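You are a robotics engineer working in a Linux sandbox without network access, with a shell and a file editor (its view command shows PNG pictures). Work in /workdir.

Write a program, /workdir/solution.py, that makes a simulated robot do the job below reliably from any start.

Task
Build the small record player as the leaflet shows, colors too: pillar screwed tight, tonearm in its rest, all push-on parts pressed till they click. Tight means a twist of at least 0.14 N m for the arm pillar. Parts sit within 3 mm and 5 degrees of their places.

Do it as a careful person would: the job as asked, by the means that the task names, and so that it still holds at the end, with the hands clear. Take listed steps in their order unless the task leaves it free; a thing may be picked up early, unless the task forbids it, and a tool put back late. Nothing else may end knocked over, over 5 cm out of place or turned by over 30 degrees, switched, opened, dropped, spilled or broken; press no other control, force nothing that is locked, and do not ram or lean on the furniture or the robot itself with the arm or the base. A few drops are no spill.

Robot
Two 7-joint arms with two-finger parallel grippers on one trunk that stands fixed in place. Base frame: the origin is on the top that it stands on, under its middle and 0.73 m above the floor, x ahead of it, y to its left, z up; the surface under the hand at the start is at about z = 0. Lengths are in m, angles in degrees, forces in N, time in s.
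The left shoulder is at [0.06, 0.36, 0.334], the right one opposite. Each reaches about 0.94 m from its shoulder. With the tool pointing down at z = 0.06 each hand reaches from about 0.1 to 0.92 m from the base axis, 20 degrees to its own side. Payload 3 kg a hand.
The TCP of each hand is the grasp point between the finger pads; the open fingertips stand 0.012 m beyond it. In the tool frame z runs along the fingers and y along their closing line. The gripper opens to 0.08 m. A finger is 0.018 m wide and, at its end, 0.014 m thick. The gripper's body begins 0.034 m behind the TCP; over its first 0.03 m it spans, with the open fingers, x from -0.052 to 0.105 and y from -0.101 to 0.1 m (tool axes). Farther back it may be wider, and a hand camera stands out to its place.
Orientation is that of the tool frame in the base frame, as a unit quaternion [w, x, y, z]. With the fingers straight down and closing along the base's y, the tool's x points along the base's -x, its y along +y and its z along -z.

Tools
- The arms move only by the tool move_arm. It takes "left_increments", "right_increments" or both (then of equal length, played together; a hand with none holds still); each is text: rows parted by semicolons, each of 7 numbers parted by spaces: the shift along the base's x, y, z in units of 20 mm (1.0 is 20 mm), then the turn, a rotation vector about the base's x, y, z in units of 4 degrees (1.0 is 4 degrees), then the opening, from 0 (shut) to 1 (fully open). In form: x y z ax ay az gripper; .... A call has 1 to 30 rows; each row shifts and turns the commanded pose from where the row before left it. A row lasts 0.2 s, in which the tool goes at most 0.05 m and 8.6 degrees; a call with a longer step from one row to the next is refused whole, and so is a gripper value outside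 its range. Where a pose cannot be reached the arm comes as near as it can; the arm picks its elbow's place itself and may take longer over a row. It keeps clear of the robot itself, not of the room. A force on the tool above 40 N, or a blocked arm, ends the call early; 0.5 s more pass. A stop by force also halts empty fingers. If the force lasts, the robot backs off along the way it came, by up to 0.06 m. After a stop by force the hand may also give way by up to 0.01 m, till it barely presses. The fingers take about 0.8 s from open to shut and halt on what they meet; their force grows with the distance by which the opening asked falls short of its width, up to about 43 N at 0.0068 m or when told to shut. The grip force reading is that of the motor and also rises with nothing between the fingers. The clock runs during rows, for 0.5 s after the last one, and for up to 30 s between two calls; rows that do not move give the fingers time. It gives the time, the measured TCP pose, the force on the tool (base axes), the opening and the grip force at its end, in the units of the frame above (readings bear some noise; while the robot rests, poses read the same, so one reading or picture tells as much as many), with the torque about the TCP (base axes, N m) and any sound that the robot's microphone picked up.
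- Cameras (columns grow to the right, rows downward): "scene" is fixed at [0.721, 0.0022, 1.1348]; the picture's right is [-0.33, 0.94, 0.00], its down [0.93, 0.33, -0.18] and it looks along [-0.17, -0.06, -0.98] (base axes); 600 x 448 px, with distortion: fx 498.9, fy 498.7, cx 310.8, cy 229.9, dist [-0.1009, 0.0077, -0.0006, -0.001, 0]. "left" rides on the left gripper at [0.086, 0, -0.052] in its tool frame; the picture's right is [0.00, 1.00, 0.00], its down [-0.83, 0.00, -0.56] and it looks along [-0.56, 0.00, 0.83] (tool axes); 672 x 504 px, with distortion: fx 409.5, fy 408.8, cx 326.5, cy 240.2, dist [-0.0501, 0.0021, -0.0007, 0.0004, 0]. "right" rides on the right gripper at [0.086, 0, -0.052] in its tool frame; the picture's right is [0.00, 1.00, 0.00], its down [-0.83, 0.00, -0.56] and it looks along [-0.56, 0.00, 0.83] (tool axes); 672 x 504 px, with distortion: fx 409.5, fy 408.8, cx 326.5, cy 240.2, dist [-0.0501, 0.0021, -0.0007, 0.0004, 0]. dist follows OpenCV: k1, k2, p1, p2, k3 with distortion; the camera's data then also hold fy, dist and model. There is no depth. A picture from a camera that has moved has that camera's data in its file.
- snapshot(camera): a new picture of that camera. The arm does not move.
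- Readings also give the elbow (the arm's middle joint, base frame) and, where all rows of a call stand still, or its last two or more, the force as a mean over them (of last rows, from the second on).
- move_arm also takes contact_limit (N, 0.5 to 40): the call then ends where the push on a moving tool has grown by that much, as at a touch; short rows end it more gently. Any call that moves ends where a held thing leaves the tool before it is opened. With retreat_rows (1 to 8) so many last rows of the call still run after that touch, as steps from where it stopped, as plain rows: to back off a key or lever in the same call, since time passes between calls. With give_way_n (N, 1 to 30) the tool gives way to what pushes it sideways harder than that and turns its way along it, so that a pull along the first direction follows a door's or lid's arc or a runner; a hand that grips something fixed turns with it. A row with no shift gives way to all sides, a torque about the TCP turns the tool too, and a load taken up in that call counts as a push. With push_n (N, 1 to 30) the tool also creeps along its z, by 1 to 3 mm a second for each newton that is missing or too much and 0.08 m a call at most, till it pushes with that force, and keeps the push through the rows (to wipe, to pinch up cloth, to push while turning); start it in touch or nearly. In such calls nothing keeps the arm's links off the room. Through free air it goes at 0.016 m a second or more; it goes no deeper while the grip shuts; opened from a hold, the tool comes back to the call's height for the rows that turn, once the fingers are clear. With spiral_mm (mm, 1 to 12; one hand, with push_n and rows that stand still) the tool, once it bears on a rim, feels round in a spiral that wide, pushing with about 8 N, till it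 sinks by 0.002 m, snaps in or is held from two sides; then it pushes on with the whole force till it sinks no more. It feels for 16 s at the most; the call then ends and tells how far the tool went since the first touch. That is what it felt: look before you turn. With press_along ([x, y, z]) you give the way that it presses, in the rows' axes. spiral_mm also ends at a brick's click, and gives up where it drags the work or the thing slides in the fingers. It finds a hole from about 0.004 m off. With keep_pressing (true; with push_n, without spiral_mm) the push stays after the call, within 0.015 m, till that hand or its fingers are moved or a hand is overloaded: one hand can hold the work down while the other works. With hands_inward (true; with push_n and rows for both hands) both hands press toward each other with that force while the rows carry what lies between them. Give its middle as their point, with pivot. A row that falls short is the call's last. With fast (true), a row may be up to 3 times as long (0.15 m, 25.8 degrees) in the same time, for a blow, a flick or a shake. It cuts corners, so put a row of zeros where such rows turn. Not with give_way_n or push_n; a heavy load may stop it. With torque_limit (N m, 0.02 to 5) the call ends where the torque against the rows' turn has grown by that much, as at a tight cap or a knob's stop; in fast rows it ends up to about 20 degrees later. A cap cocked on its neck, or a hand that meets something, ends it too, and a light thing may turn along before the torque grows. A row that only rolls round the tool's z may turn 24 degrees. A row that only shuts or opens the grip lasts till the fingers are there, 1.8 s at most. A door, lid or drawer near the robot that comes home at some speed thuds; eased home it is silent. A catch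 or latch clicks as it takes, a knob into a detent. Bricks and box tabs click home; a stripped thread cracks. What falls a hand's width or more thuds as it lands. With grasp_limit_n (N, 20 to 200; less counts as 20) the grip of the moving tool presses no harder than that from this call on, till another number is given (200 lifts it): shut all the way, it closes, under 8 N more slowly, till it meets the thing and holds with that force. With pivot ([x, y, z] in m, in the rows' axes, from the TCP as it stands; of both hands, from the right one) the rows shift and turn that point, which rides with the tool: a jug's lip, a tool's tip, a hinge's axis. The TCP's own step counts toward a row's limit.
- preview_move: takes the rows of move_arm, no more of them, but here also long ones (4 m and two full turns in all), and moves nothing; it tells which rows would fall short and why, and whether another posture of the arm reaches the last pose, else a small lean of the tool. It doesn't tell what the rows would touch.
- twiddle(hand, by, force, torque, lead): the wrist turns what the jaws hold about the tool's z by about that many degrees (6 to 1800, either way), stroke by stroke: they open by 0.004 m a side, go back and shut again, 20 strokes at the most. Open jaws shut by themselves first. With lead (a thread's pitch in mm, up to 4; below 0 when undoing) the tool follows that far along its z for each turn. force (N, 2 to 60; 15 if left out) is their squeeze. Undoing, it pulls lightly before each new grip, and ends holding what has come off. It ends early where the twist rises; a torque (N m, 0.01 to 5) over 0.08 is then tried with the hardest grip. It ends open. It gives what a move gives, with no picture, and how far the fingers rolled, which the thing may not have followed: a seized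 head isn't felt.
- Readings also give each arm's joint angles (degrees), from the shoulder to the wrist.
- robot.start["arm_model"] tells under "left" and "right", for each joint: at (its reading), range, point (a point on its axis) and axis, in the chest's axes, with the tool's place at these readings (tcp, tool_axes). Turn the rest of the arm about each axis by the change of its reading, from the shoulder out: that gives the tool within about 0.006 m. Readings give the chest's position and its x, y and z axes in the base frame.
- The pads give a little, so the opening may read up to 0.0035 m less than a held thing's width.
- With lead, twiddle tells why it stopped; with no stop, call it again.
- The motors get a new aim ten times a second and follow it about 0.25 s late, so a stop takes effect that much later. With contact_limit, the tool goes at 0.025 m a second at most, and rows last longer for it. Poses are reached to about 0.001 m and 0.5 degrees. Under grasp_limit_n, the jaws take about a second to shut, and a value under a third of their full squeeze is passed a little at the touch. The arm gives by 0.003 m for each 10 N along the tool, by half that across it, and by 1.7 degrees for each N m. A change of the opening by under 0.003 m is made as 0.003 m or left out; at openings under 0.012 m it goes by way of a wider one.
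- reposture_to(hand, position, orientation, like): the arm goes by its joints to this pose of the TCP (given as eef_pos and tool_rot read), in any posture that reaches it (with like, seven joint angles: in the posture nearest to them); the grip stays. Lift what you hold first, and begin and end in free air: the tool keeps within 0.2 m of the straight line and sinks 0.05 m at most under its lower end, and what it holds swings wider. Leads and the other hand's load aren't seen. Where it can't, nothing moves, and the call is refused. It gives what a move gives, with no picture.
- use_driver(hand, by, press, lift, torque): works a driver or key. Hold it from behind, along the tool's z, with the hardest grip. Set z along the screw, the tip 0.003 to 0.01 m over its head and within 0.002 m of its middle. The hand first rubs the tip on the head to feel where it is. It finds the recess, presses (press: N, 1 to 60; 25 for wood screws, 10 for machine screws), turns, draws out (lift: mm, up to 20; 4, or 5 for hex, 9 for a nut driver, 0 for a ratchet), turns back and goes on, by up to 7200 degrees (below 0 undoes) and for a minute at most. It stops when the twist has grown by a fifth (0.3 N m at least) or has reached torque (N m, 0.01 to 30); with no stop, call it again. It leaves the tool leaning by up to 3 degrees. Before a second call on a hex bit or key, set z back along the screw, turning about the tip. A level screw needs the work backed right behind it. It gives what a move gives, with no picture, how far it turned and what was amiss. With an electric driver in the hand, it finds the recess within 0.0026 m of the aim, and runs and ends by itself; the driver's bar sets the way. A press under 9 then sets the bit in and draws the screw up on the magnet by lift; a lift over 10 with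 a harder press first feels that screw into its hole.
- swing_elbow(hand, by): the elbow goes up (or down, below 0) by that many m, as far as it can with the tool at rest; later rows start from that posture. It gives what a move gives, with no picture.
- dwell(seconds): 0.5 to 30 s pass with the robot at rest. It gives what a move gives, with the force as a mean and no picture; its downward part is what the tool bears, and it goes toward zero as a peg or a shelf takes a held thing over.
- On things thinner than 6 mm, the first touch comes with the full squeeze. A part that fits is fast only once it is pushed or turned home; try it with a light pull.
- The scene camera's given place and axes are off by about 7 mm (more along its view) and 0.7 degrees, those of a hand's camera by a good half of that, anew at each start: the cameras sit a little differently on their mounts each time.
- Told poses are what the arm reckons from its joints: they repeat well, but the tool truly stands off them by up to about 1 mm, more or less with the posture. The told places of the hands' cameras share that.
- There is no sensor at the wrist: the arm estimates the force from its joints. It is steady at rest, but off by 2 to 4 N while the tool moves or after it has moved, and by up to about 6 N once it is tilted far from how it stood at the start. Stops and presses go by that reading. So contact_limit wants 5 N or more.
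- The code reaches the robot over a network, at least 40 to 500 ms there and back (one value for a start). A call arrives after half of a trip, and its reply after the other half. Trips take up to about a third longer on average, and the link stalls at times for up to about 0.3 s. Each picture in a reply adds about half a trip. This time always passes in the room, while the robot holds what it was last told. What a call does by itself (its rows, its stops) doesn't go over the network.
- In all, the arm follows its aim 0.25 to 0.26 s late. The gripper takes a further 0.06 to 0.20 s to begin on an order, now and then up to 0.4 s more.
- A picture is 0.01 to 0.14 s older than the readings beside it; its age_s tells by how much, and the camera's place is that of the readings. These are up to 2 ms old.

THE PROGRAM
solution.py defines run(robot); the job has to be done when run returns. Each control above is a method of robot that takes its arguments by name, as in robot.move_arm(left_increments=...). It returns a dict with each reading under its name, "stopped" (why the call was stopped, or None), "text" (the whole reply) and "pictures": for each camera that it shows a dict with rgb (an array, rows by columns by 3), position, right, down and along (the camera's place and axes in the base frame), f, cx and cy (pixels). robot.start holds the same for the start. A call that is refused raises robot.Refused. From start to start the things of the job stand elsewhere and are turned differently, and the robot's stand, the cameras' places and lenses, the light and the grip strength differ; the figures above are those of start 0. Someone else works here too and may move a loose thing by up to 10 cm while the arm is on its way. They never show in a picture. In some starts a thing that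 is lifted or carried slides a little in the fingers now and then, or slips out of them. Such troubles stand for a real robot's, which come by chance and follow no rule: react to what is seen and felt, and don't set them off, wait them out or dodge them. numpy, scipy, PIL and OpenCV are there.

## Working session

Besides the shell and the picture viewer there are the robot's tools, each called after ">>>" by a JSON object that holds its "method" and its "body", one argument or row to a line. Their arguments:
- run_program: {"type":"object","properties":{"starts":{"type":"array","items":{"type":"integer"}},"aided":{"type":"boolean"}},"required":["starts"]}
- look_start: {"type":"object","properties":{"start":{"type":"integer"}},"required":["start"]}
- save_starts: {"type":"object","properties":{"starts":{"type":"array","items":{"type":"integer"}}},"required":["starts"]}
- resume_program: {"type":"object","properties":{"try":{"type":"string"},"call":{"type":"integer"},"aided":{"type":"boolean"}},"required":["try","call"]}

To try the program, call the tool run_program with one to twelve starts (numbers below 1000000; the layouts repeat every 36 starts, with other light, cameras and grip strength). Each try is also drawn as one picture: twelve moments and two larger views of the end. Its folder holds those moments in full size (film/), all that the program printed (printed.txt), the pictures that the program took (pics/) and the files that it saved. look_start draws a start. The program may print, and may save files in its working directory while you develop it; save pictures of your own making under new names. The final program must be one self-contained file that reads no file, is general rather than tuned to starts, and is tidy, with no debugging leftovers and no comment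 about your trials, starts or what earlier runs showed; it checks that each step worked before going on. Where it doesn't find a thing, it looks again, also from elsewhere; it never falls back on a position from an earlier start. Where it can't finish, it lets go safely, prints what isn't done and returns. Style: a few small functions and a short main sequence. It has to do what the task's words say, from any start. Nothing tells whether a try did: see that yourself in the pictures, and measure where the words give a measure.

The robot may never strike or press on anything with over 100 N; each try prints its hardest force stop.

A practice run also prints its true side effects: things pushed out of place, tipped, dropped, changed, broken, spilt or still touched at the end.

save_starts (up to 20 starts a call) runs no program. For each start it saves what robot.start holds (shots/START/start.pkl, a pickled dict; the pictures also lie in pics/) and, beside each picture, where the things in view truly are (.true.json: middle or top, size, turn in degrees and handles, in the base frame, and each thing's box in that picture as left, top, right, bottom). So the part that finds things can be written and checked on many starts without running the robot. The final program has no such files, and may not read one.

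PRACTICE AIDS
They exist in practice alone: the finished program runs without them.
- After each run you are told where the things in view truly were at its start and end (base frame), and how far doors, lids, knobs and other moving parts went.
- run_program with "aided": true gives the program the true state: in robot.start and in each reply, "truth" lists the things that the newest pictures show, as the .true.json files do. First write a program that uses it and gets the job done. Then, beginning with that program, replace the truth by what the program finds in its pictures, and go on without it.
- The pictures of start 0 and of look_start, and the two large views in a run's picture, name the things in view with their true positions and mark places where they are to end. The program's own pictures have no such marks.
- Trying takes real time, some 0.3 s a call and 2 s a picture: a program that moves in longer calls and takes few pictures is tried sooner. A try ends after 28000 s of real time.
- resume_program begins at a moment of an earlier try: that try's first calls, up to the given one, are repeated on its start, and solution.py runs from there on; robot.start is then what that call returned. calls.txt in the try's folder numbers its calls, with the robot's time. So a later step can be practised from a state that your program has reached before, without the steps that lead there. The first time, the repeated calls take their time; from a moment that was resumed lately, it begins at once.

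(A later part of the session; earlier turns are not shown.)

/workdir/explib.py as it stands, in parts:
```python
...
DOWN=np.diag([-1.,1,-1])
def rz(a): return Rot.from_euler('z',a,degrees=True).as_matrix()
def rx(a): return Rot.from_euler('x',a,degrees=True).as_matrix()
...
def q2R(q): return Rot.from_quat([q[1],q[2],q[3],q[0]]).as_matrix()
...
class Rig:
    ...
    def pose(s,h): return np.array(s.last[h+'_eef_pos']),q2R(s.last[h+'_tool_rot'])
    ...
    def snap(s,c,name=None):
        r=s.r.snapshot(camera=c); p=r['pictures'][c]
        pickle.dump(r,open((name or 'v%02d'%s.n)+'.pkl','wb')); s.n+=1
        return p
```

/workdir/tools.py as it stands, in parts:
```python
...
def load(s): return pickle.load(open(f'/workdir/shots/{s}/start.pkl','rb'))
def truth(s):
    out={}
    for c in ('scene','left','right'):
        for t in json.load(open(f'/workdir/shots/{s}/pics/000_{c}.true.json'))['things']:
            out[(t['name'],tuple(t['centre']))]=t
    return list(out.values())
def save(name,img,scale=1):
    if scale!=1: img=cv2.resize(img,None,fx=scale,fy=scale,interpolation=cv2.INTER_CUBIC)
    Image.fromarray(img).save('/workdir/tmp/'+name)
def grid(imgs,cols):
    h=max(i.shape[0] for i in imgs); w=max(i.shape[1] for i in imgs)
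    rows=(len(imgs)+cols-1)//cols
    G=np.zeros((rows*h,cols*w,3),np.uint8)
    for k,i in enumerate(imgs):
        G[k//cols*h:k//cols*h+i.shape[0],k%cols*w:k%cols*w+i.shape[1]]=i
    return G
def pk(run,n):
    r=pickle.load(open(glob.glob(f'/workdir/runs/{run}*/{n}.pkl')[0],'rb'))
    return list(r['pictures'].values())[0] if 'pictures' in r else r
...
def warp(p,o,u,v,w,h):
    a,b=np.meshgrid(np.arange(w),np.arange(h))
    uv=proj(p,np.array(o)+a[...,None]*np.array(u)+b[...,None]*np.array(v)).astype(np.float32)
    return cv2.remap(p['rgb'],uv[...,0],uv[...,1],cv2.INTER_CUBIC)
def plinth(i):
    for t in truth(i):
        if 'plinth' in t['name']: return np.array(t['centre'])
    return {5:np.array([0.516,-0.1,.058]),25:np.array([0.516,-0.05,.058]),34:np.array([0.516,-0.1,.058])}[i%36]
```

View /workdir/tmp/a.png

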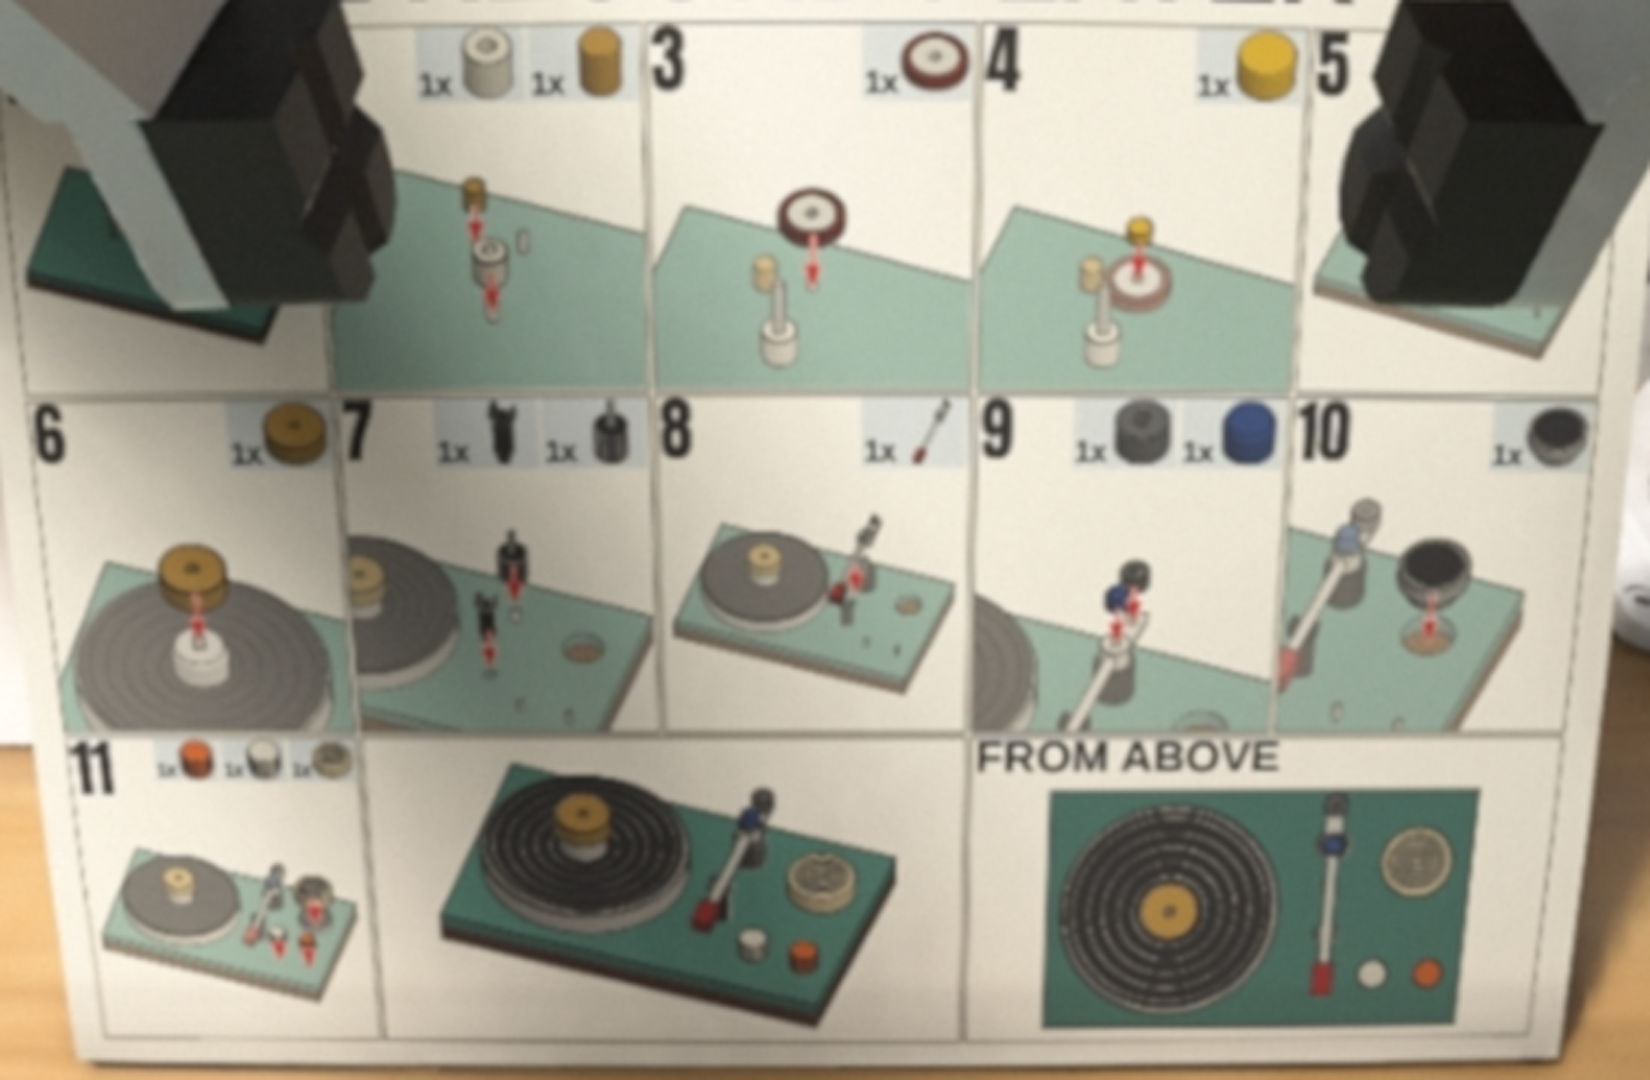

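View /workdir/tmp/b.png

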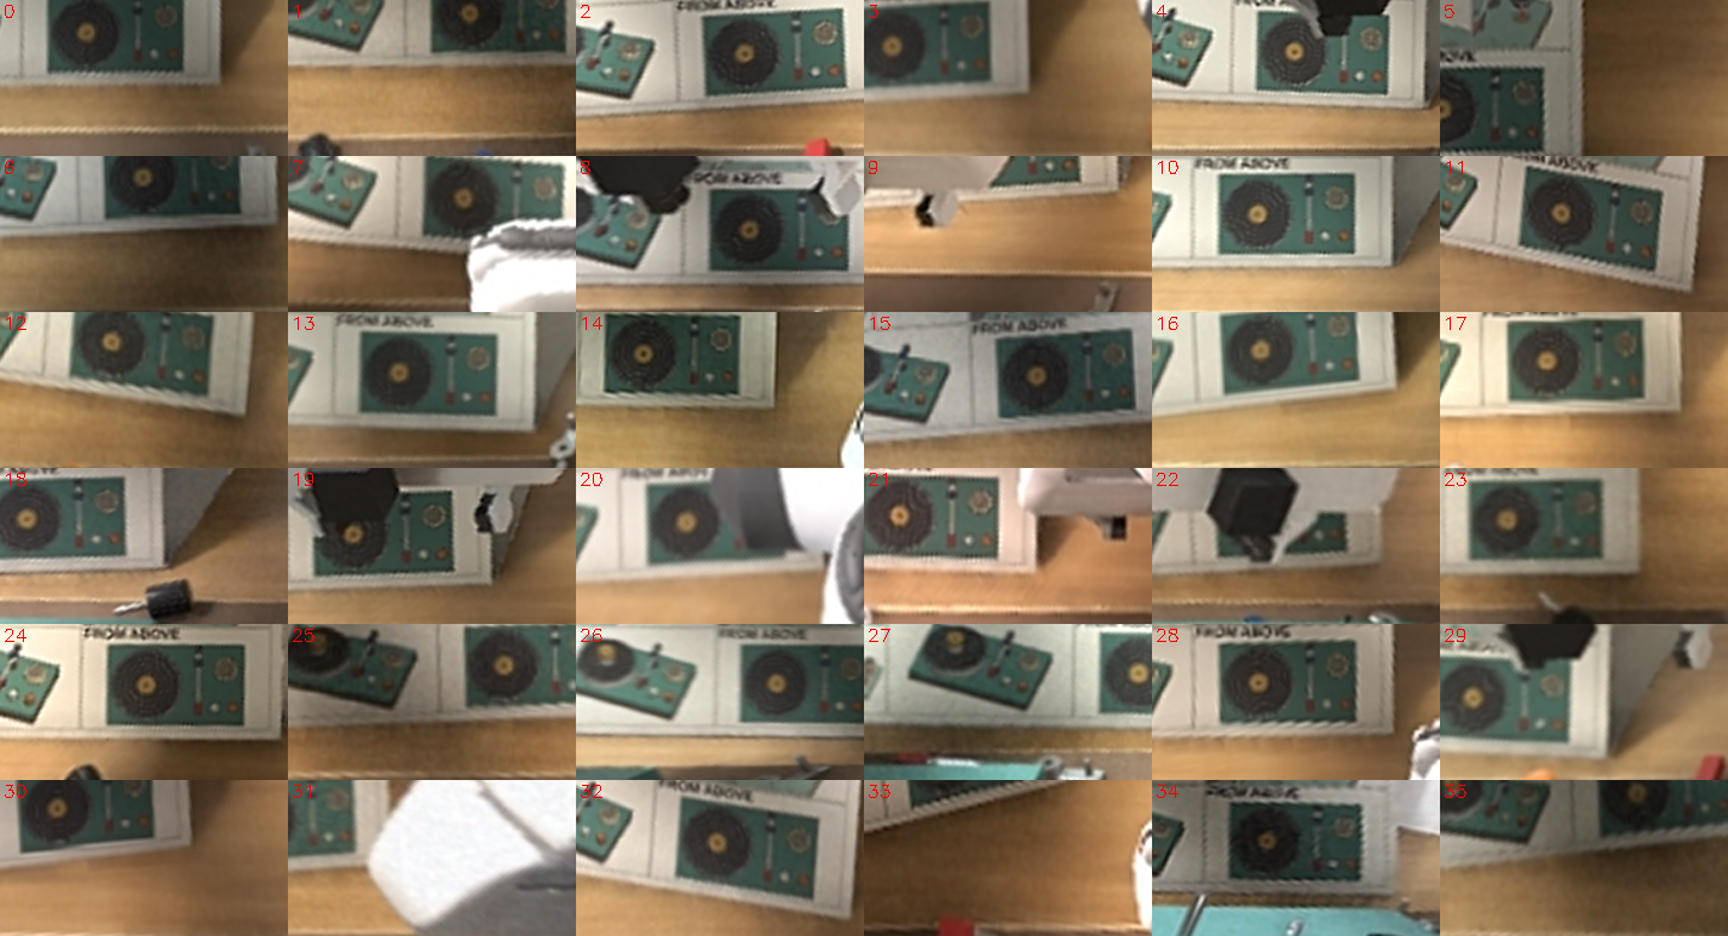

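```bash
cd /workdir
cat > exp1.py <<'E'
def run(robot):
    g=Rig(robot)
    def go(*a,**k):
        r=g.go(*a,**k)
        if r['stopped']: raise SystemExit
    T=robot.start['truth']
    for k,t in enumerate(T):
        n=t['name'].replace(' ','_'); c=np.array(t['centre'])
        if 'board' in n or 'plinth' in n: continue
        h='left' if c[1]>-0.06 else 'right'
        o='right' if h=='left' else 'left'
        go(o,[0.45,0.42 if o=='left' else -0.42,0.3],DOWN)
        s=1 if h=='right' else -1
        for j,a in enumerate((0,90*s,170*s)):
            if j==0 and c[0]<0.45 and abs(c[1])<0.25: z=0.12
            else: z=t['foot_top_z'][1]+0.035
            if 'platter' in n or 'tonearm' in n: z=0.12
            z=max(z,0.08 if abs(c[1]+0.05)<0.3 else 0.06)
            if c[1]<-0.3 and c[0]<0.5: z=max(z,0.1)
            p,_=g.pose(h)
            if j==0: go(h,[p[0],p[1],0.16]); 
            if j==0: go(h,[c[0],c[1],0.16],rz(80*s)@DOWN)
            go(h,[c[0],c[1],z],rz(a)@DOWN)
            g.snap(h,'%s_%d_%d'%(n,k,j))
    go('left',[0.5,0.3,0.3],rz(-80)@DOWN); go('right',[0.5,-0.3,0.3],rz(80)@DOWN)
    go('left',[0.5,0.2,0.2],DOWN)
    go('right',[0.5,-0.12,0.3],rx(50)@rz(90)@DOWN); g.snap('right','hand_0')
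    print(g.last['text'])
    go('left',[0.5,0.2,0.2],rz(-90)@DOWN); g.snap('right','hand_1')
    go('left',[0.5,0.2,0.2],rz(-179)@DOWN); g.snap('right','hand_2')
    go('left',[0.5,0.15,0.25],rz(-179)@DOWN,g=0,hold=4); g.snap('right','hand_3'); g.snap('left','shut')
    go('left',[0.5,0.15,0.25],rz(-90)@DOWN,g=0.25,hold=4); g.snap('right','hand_4'); g.snap('left','w20')
E
cat explib.py exp1.py > solution.py
```

```text
(no output)
```

>>> {"method": "run_program", "body": {
  "starts": [0],
  "aided": true
}}

```text
start 0: the program ran to its end; ended at 232 s after 141 calls; force stops 0; side effects: none; picture: runs/006_start0/film.png
truly, at the start (base frame, m): idler wheel middle [0.608, -0.34, 0.014], turned 90.0 degrees; bearing bush middle [0.609, -0.425, 0.02], turned 50.0 degrees; player platter middle [0.389, -0.347, 0.031], turned 90.0 degrees; record weight middle [0.652, -0.255, 0.018], turned -91.0 degrees; kit tonearm middle [0.397, 0.172, 0.02], turned 90.0 degrees; counterweight middle [0.635, 0.34, 0.016], turned -65.0 degrees; speaker unit middle [0.416, 0.357, 0.02], turned -27.0 degrees; motor pulley middle [0.646, -0.398, 0.016], turned -144.0 degrees; arm pillar middle [0.613, 0.011, 0.023], turned 57.0 degrees; arm rest middle [0.489, 0.37, 0.008], turned 68.0 degrees; pivot cap middle [0.547, 0.237, 0.016], turned -33.0 degrees; speaker grille middle [0.576, 0.366, 0.015], turned -99.0 degrees; ribbed knob middle [0.591, 0.177, 0.019], turned 77.0 degrees; ribbed knob middle [0.356, 0.231, 0.019], turned 133.0 degrees; player plinth middle [0.466, -0.05, 0.058], turned 90.0 degrees; brown project board middle [0.481, -0.05, 0.012], turned 90.0 degrees
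truly, at the end (base frame, m): idler wheel middle [0.608, -0.34, 0.014], turned 90.0 degrees; bearing bush middle [0.609, -0.425, 0.02], turned 50.0 degrees; player platter middle [0.389, -0.347, 0.031], turned 90.0 degrees; record weight middle [0.652, -0.255, 0.018], turned -91.0 degrees; kit tonearm middle [0.397, 0.172, 0.02], turned 90.0 degrees; counterweight middle [0.635, 0.34, 0.016], turned -65.0 degrees; speaker unit middle [0.416, 0.357, 0.02], turned -27.0 degrees; motor pulley middle [0.646, -0.398, 0.016], turned -144.0 degrees; arm pillar middle [0.613, 0.011, 0.023], turned 57.0 degrees; arm rest middle [0.489, 0.37, 0.008], turned 68.0 degrees; pivot cap middle [0.547, 0.237, 0.016], turned -33.0 degrees; speaker grille middle [0.529, 0.431, 0.009], turned -120.0 degrees; ribbed knob middle [0.591, 0.177, 0.019], turned 77.0 degrees; ribbed knob middle [0.356, 0.231, 0.019], turned 133.0 degrees; player plinth middle [0.466, -0.05, 0.058], turned 90.0 degrees; brown project board middle [0.481, -0.05, 0.012], turned 90.0 degrees
time_s: 219.5
left_eef_pos: [0.5, 0.2002, 0.2003]
left_tool_rot: [-0.001, -0.002, 1.0, 0.001]
left_wrist_force: [-0.4, 0.1, 2.7]
left_wrist_torque: [-0.09, -0.07, -0.05]
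left_gripper_width: 0.0801
left_finger_force: 0.0
left_joint angles: [-120.0, 2.1, 139.9, 142.3, -2.3, 39.4, 21.8]
left_elbow: [0.1319, 0.342, 0.652]
right_eef_pos: [0.5005, -0.1198, 0.2996]
right_tool_rot: [-0.295, 0.642, -0.641, -0.299]
right_wrist_force: [0.5, 1.1, 1.8]
right_wrist_torque: [-0.19, 0.17, -0.38]
right_gripper_width: 0.0801
right_finger_force: 0.1
right_joint angles: [-79.1, 56.5, 97.5, 144.8, -16.9, 29.2, -61.5]
right_elbow: [0.189, -0.5968, 0.5181]
right joints allow a turn about the tool's z of: [230.0, -180.0]
chest position: [-0.0, 0.0002, 0.334]
chest axes: [[1.0, 0.0001, 0.0], [-0.0001, 1.0, 0.0], [0.0, 0.0, 1.0]]
```

```bash
cd /workdir; ls runs/006_start0/*.pkl | xargs -n1 basename | tr '\n' ' '; python3 -c "
from tools import *
import os
T=json.load(open('shots/0/pics/000_scene.true.json'))['things']
L=[]
for k,t in enumerate(T[:14]):
    n=t['name'].replace(' ','_')
    if 'platter' in n or 'tonearm' in n: continue
    for j in range(3):
        p=pk('006','%s_%d_%d'%(n,k,j))
        c=np.array(t['centre'])
        d=(c-p['position']); D=np.linalg.norm(d); d/=D
        u=np.cross(p['down'],d); u/=np.linalg.norm(u); v=np.cross(d,u)
        s=max(max(t['size'])*1.35,0.035)/300
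        L.append(warp(p,c-150*s*(u+v),u*s,v*s,300,300))
save('a.png',grid(L,6))
save('b.png',grid([pk('006',n)['rgb'] for n in ['player_platter_2_0','player_platter_2_1','kit_tonearm_4_0','kit_tonearm_4_1','kit_tonearm_4_2','shut']],3))
save('c.png',grid([pk('006',n)['rgb'] for n in ['hand_0','hand_1','hand_2','hand_3','hand_4','w20']],3))
"
```

```text
arm_pillar_8_0.pkl arm_pillar_8_1.pkl arm_pillar_8_2.pkl arm_rest_9_0.pkl arm_rest_9_1.pkl arm_rest_9_2.pkl bearing_bush_1_0.pkl bearing_bush_1_1.pkl bearing_bush_1_2.pkl counterweight_5_0.pkl counterweight_5_1.pkl counterweight_5_2.pkl hand_0.pkl hand_1.pkl hand_2.pkl hand_3.pkl hand_4.pkl idler_wheel_0_0.pkl idler_wheel_0_1.pkl idler_wheel_0_2.pkl kit_tonearm_4_0.pkl kit_tonearm_4_1.pkl kit_tonearm_4_2.pkl motor_pulley_7_0.pkl motor_pulley_7_1.pkl motor_pulley_7_2.pkl pivot_cap_10_0.pkl pivot_cap_10_1.pkl pivot_cap_10_2.pkl player_platter_2_0.pkl player_platter_2_1.pkl player_platter_2_2.pkl record_weight_3_0.pkl record_weight_3_1.pkl record_weight_3_2.pkl ribbed_knob_12_0.pkl ribbed_knob_12_1.pkl ribbed_knob_12_2.pkl ribbed_knob_13_0.pkl ribbed_knob_13_1.pkl ribbed_knob_13_2.pkl shut.pkl speaker_grille_11_0.pkl speaker_grille_11_1.pkl speaker_grille_11_2.pkl speaker_unit_6_0.pkl speaker_unit_6_1.pkl speaker_unit_6_2.pkl w20.pkl 
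```

View /workdir/tmp/a.png

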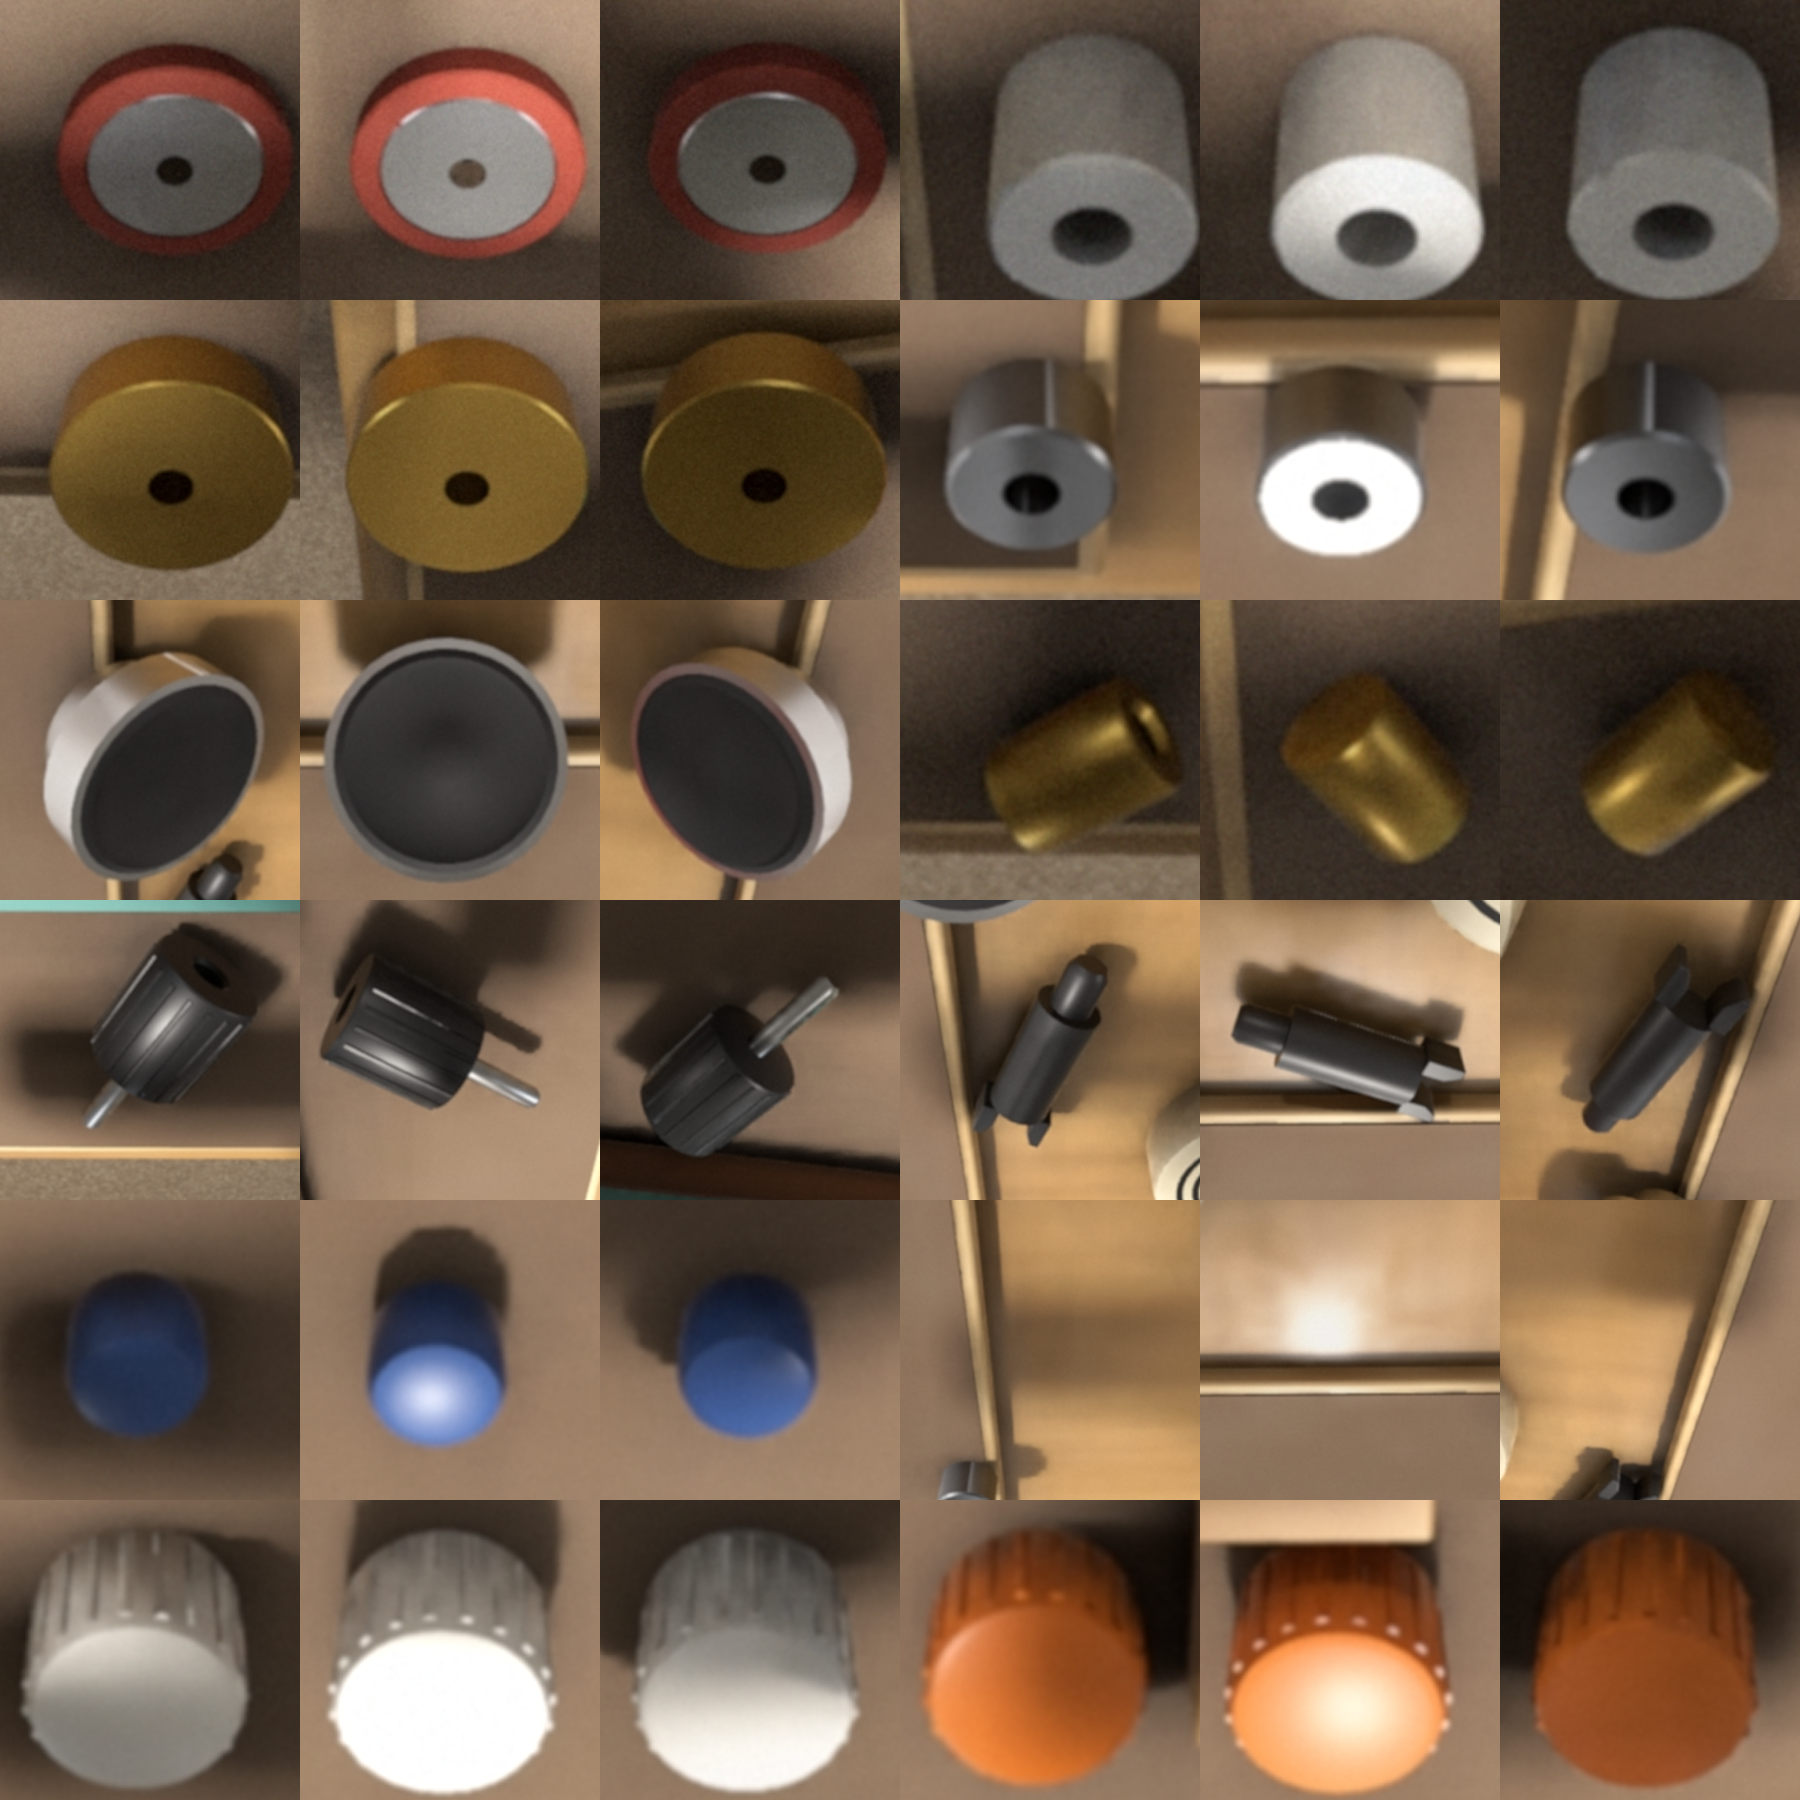

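View /workdir/tmp/b.png

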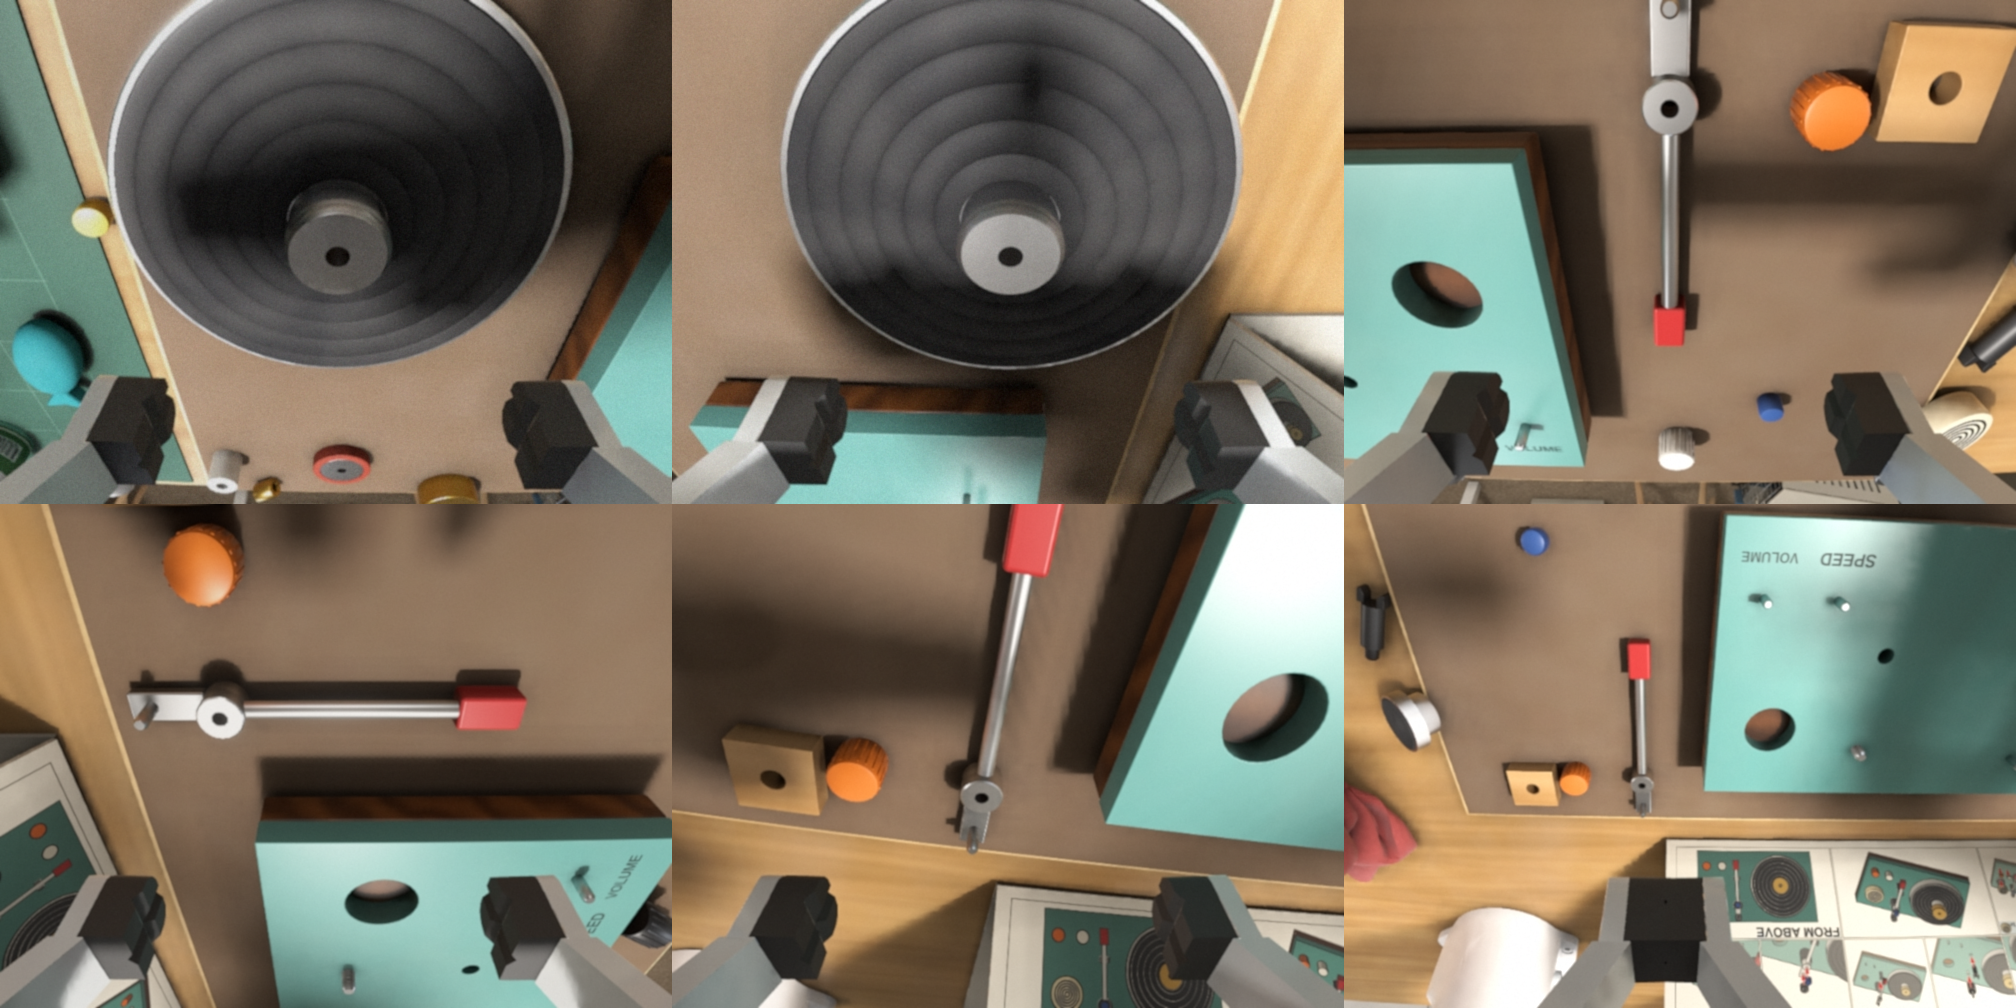

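View /workdir/tmp/c.png

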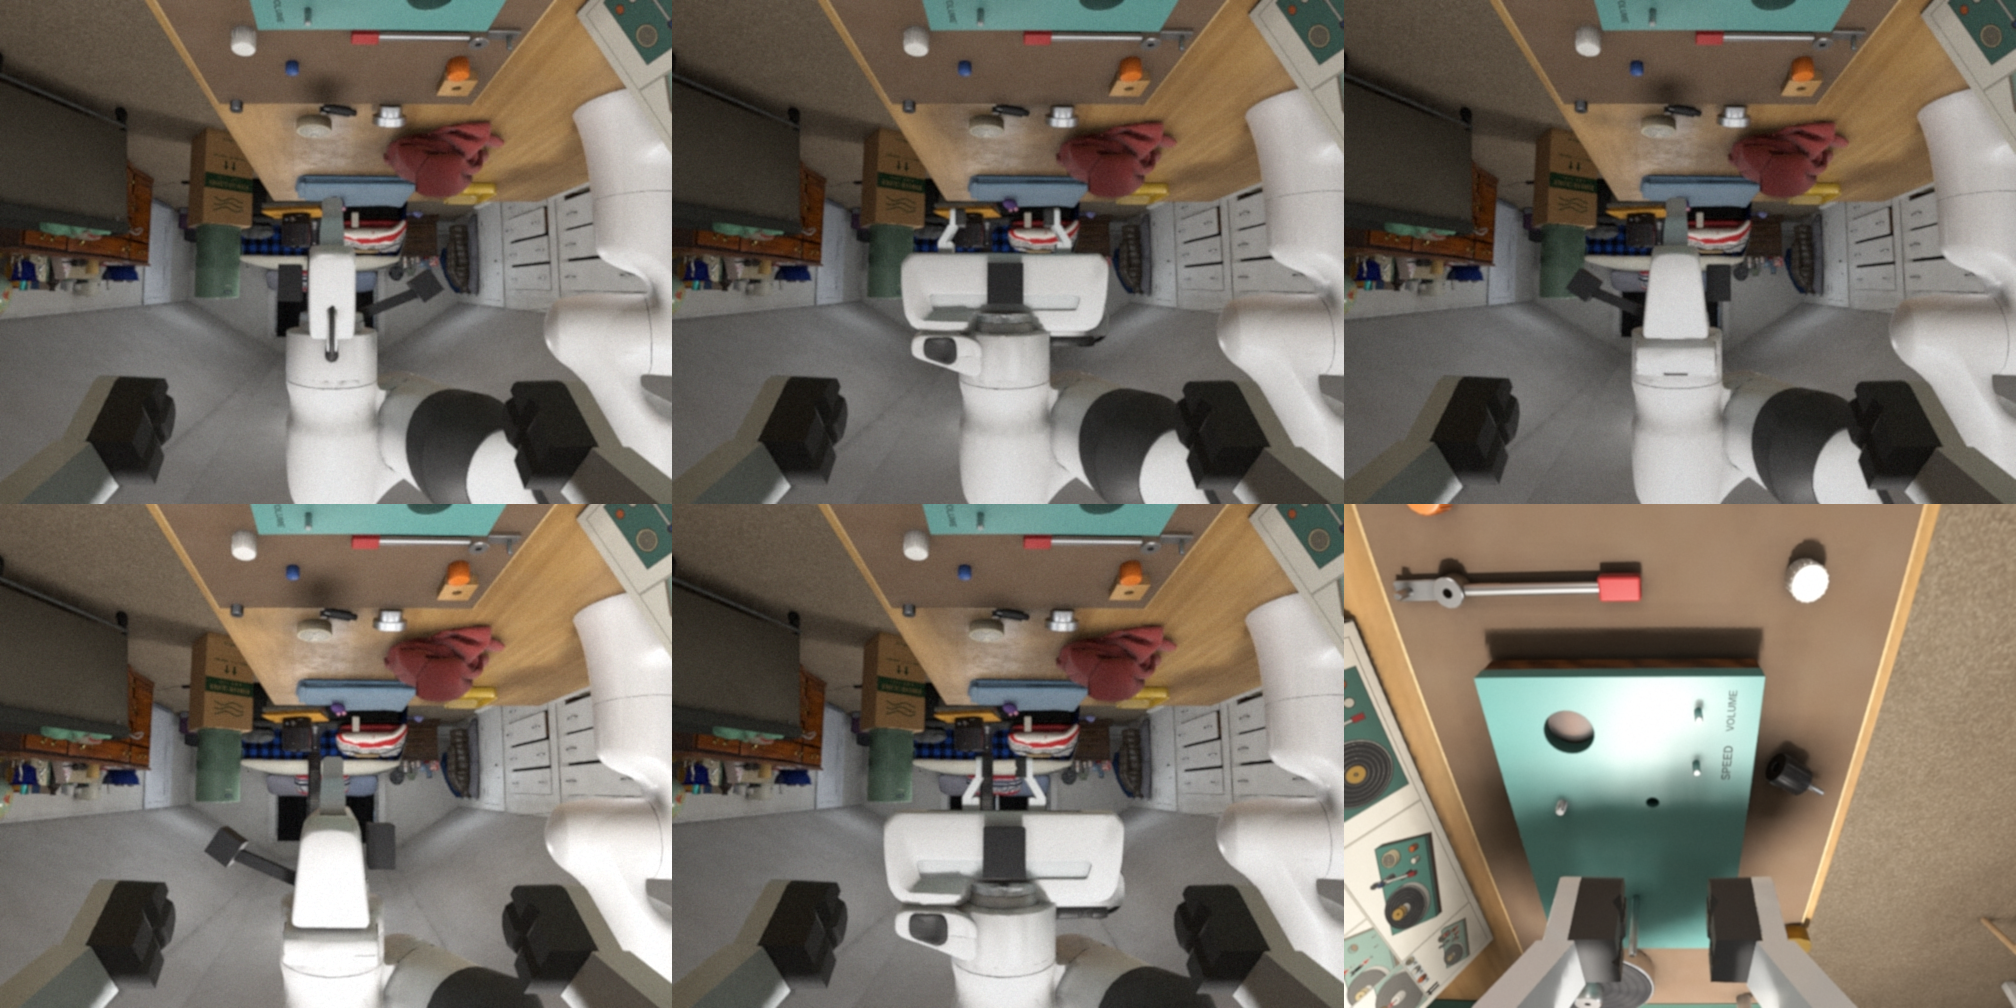

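```bash
cd /workdir; cat >> tools.py <<'E'
from explib import q2R, rz, rx, ry, DOWN, Rot
def rep(run,n): return pickle.load(open(glob.glob(f'/workdir/runs/{run}*/{n}.pkl')[0],'rb'))
def ruled(p,o,u,v,a,b,s,step=10):
    """plane through o, mm ranges a (along u) and b (along v), s px per mm, with a grid"""
    u,v=np.array(u,float),np.array(v,float)
    im=warp(p,np.array(o)+(a[0]*u+b[0]*v)/1000,u/s/1000,v/s/1000,int((a[1]-a[0])*s),int((b[1]-b[0])*s)).copy()
    ov=im.copy()
    for t in range(-(-a[0]//step)*step,a[1],step):
        x=int((t-a[0])*s); cv2.line(ov,(x,0),(x,im.shape[0]),(0,255,255),1); cv2.putText(im,str(t),(x+1,10),0,0.35,(255,255,0),1)
    for t in range(-(-b[0]//step)*step,b[1],step):
        y=int((t-b[0])*s); cv2.line(ov,(0,y),(im.shape[1],y),(0,255,255),1); cv2.putText(im,str(t),(1,y-1),0,0.35,(255,255,0),1)
    return cv2.addWeighted(im,0.75,ov,0.25,0)
E
python3 -c "
from tools import *
r=rep('006','hand_3'); p=r['pictures']['right']; R=q2R(r['left_tool_rot']); o=np.array(r['left_eef_pos'])
a=ruled(p,o,R[:,0],R[:,2],(-80,120),(-170,30),4)
r=rep('006','hand_4'); p=r['pictures']['right']; R=q2R(r['left_tool_rot']); o=np.array(r['left_eef_pos'])
b=ruled(p,o,R[:,1],R[:,2],(-120,120),(-170,30),4)
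save('a.png',np.hstack([a,b]))
g=lambda n,x0,x1:np.clip(pk('006',n)['rgb'][360:500,x0:x1].astype(float)**0.6*11,0,255).astype(np.uint8)
save('b.png',np.hstack([g('kit_tonearm_4_1',60,200),g('w20',190,440),g('shut',250,400)]),3)
"
```

```text
Traceback (most recent call last):
  File "<string>", line 3, in <module>
    r=rep('006','hand_3'); p=r['pictures']['right']; R=q2R(r['left_tool_rot']); o=np.array(r['left_eef_pos'])
                                                           ~^^^^^^^^^^^^^^^^^
KeyError: 'left_tool_rot'
```

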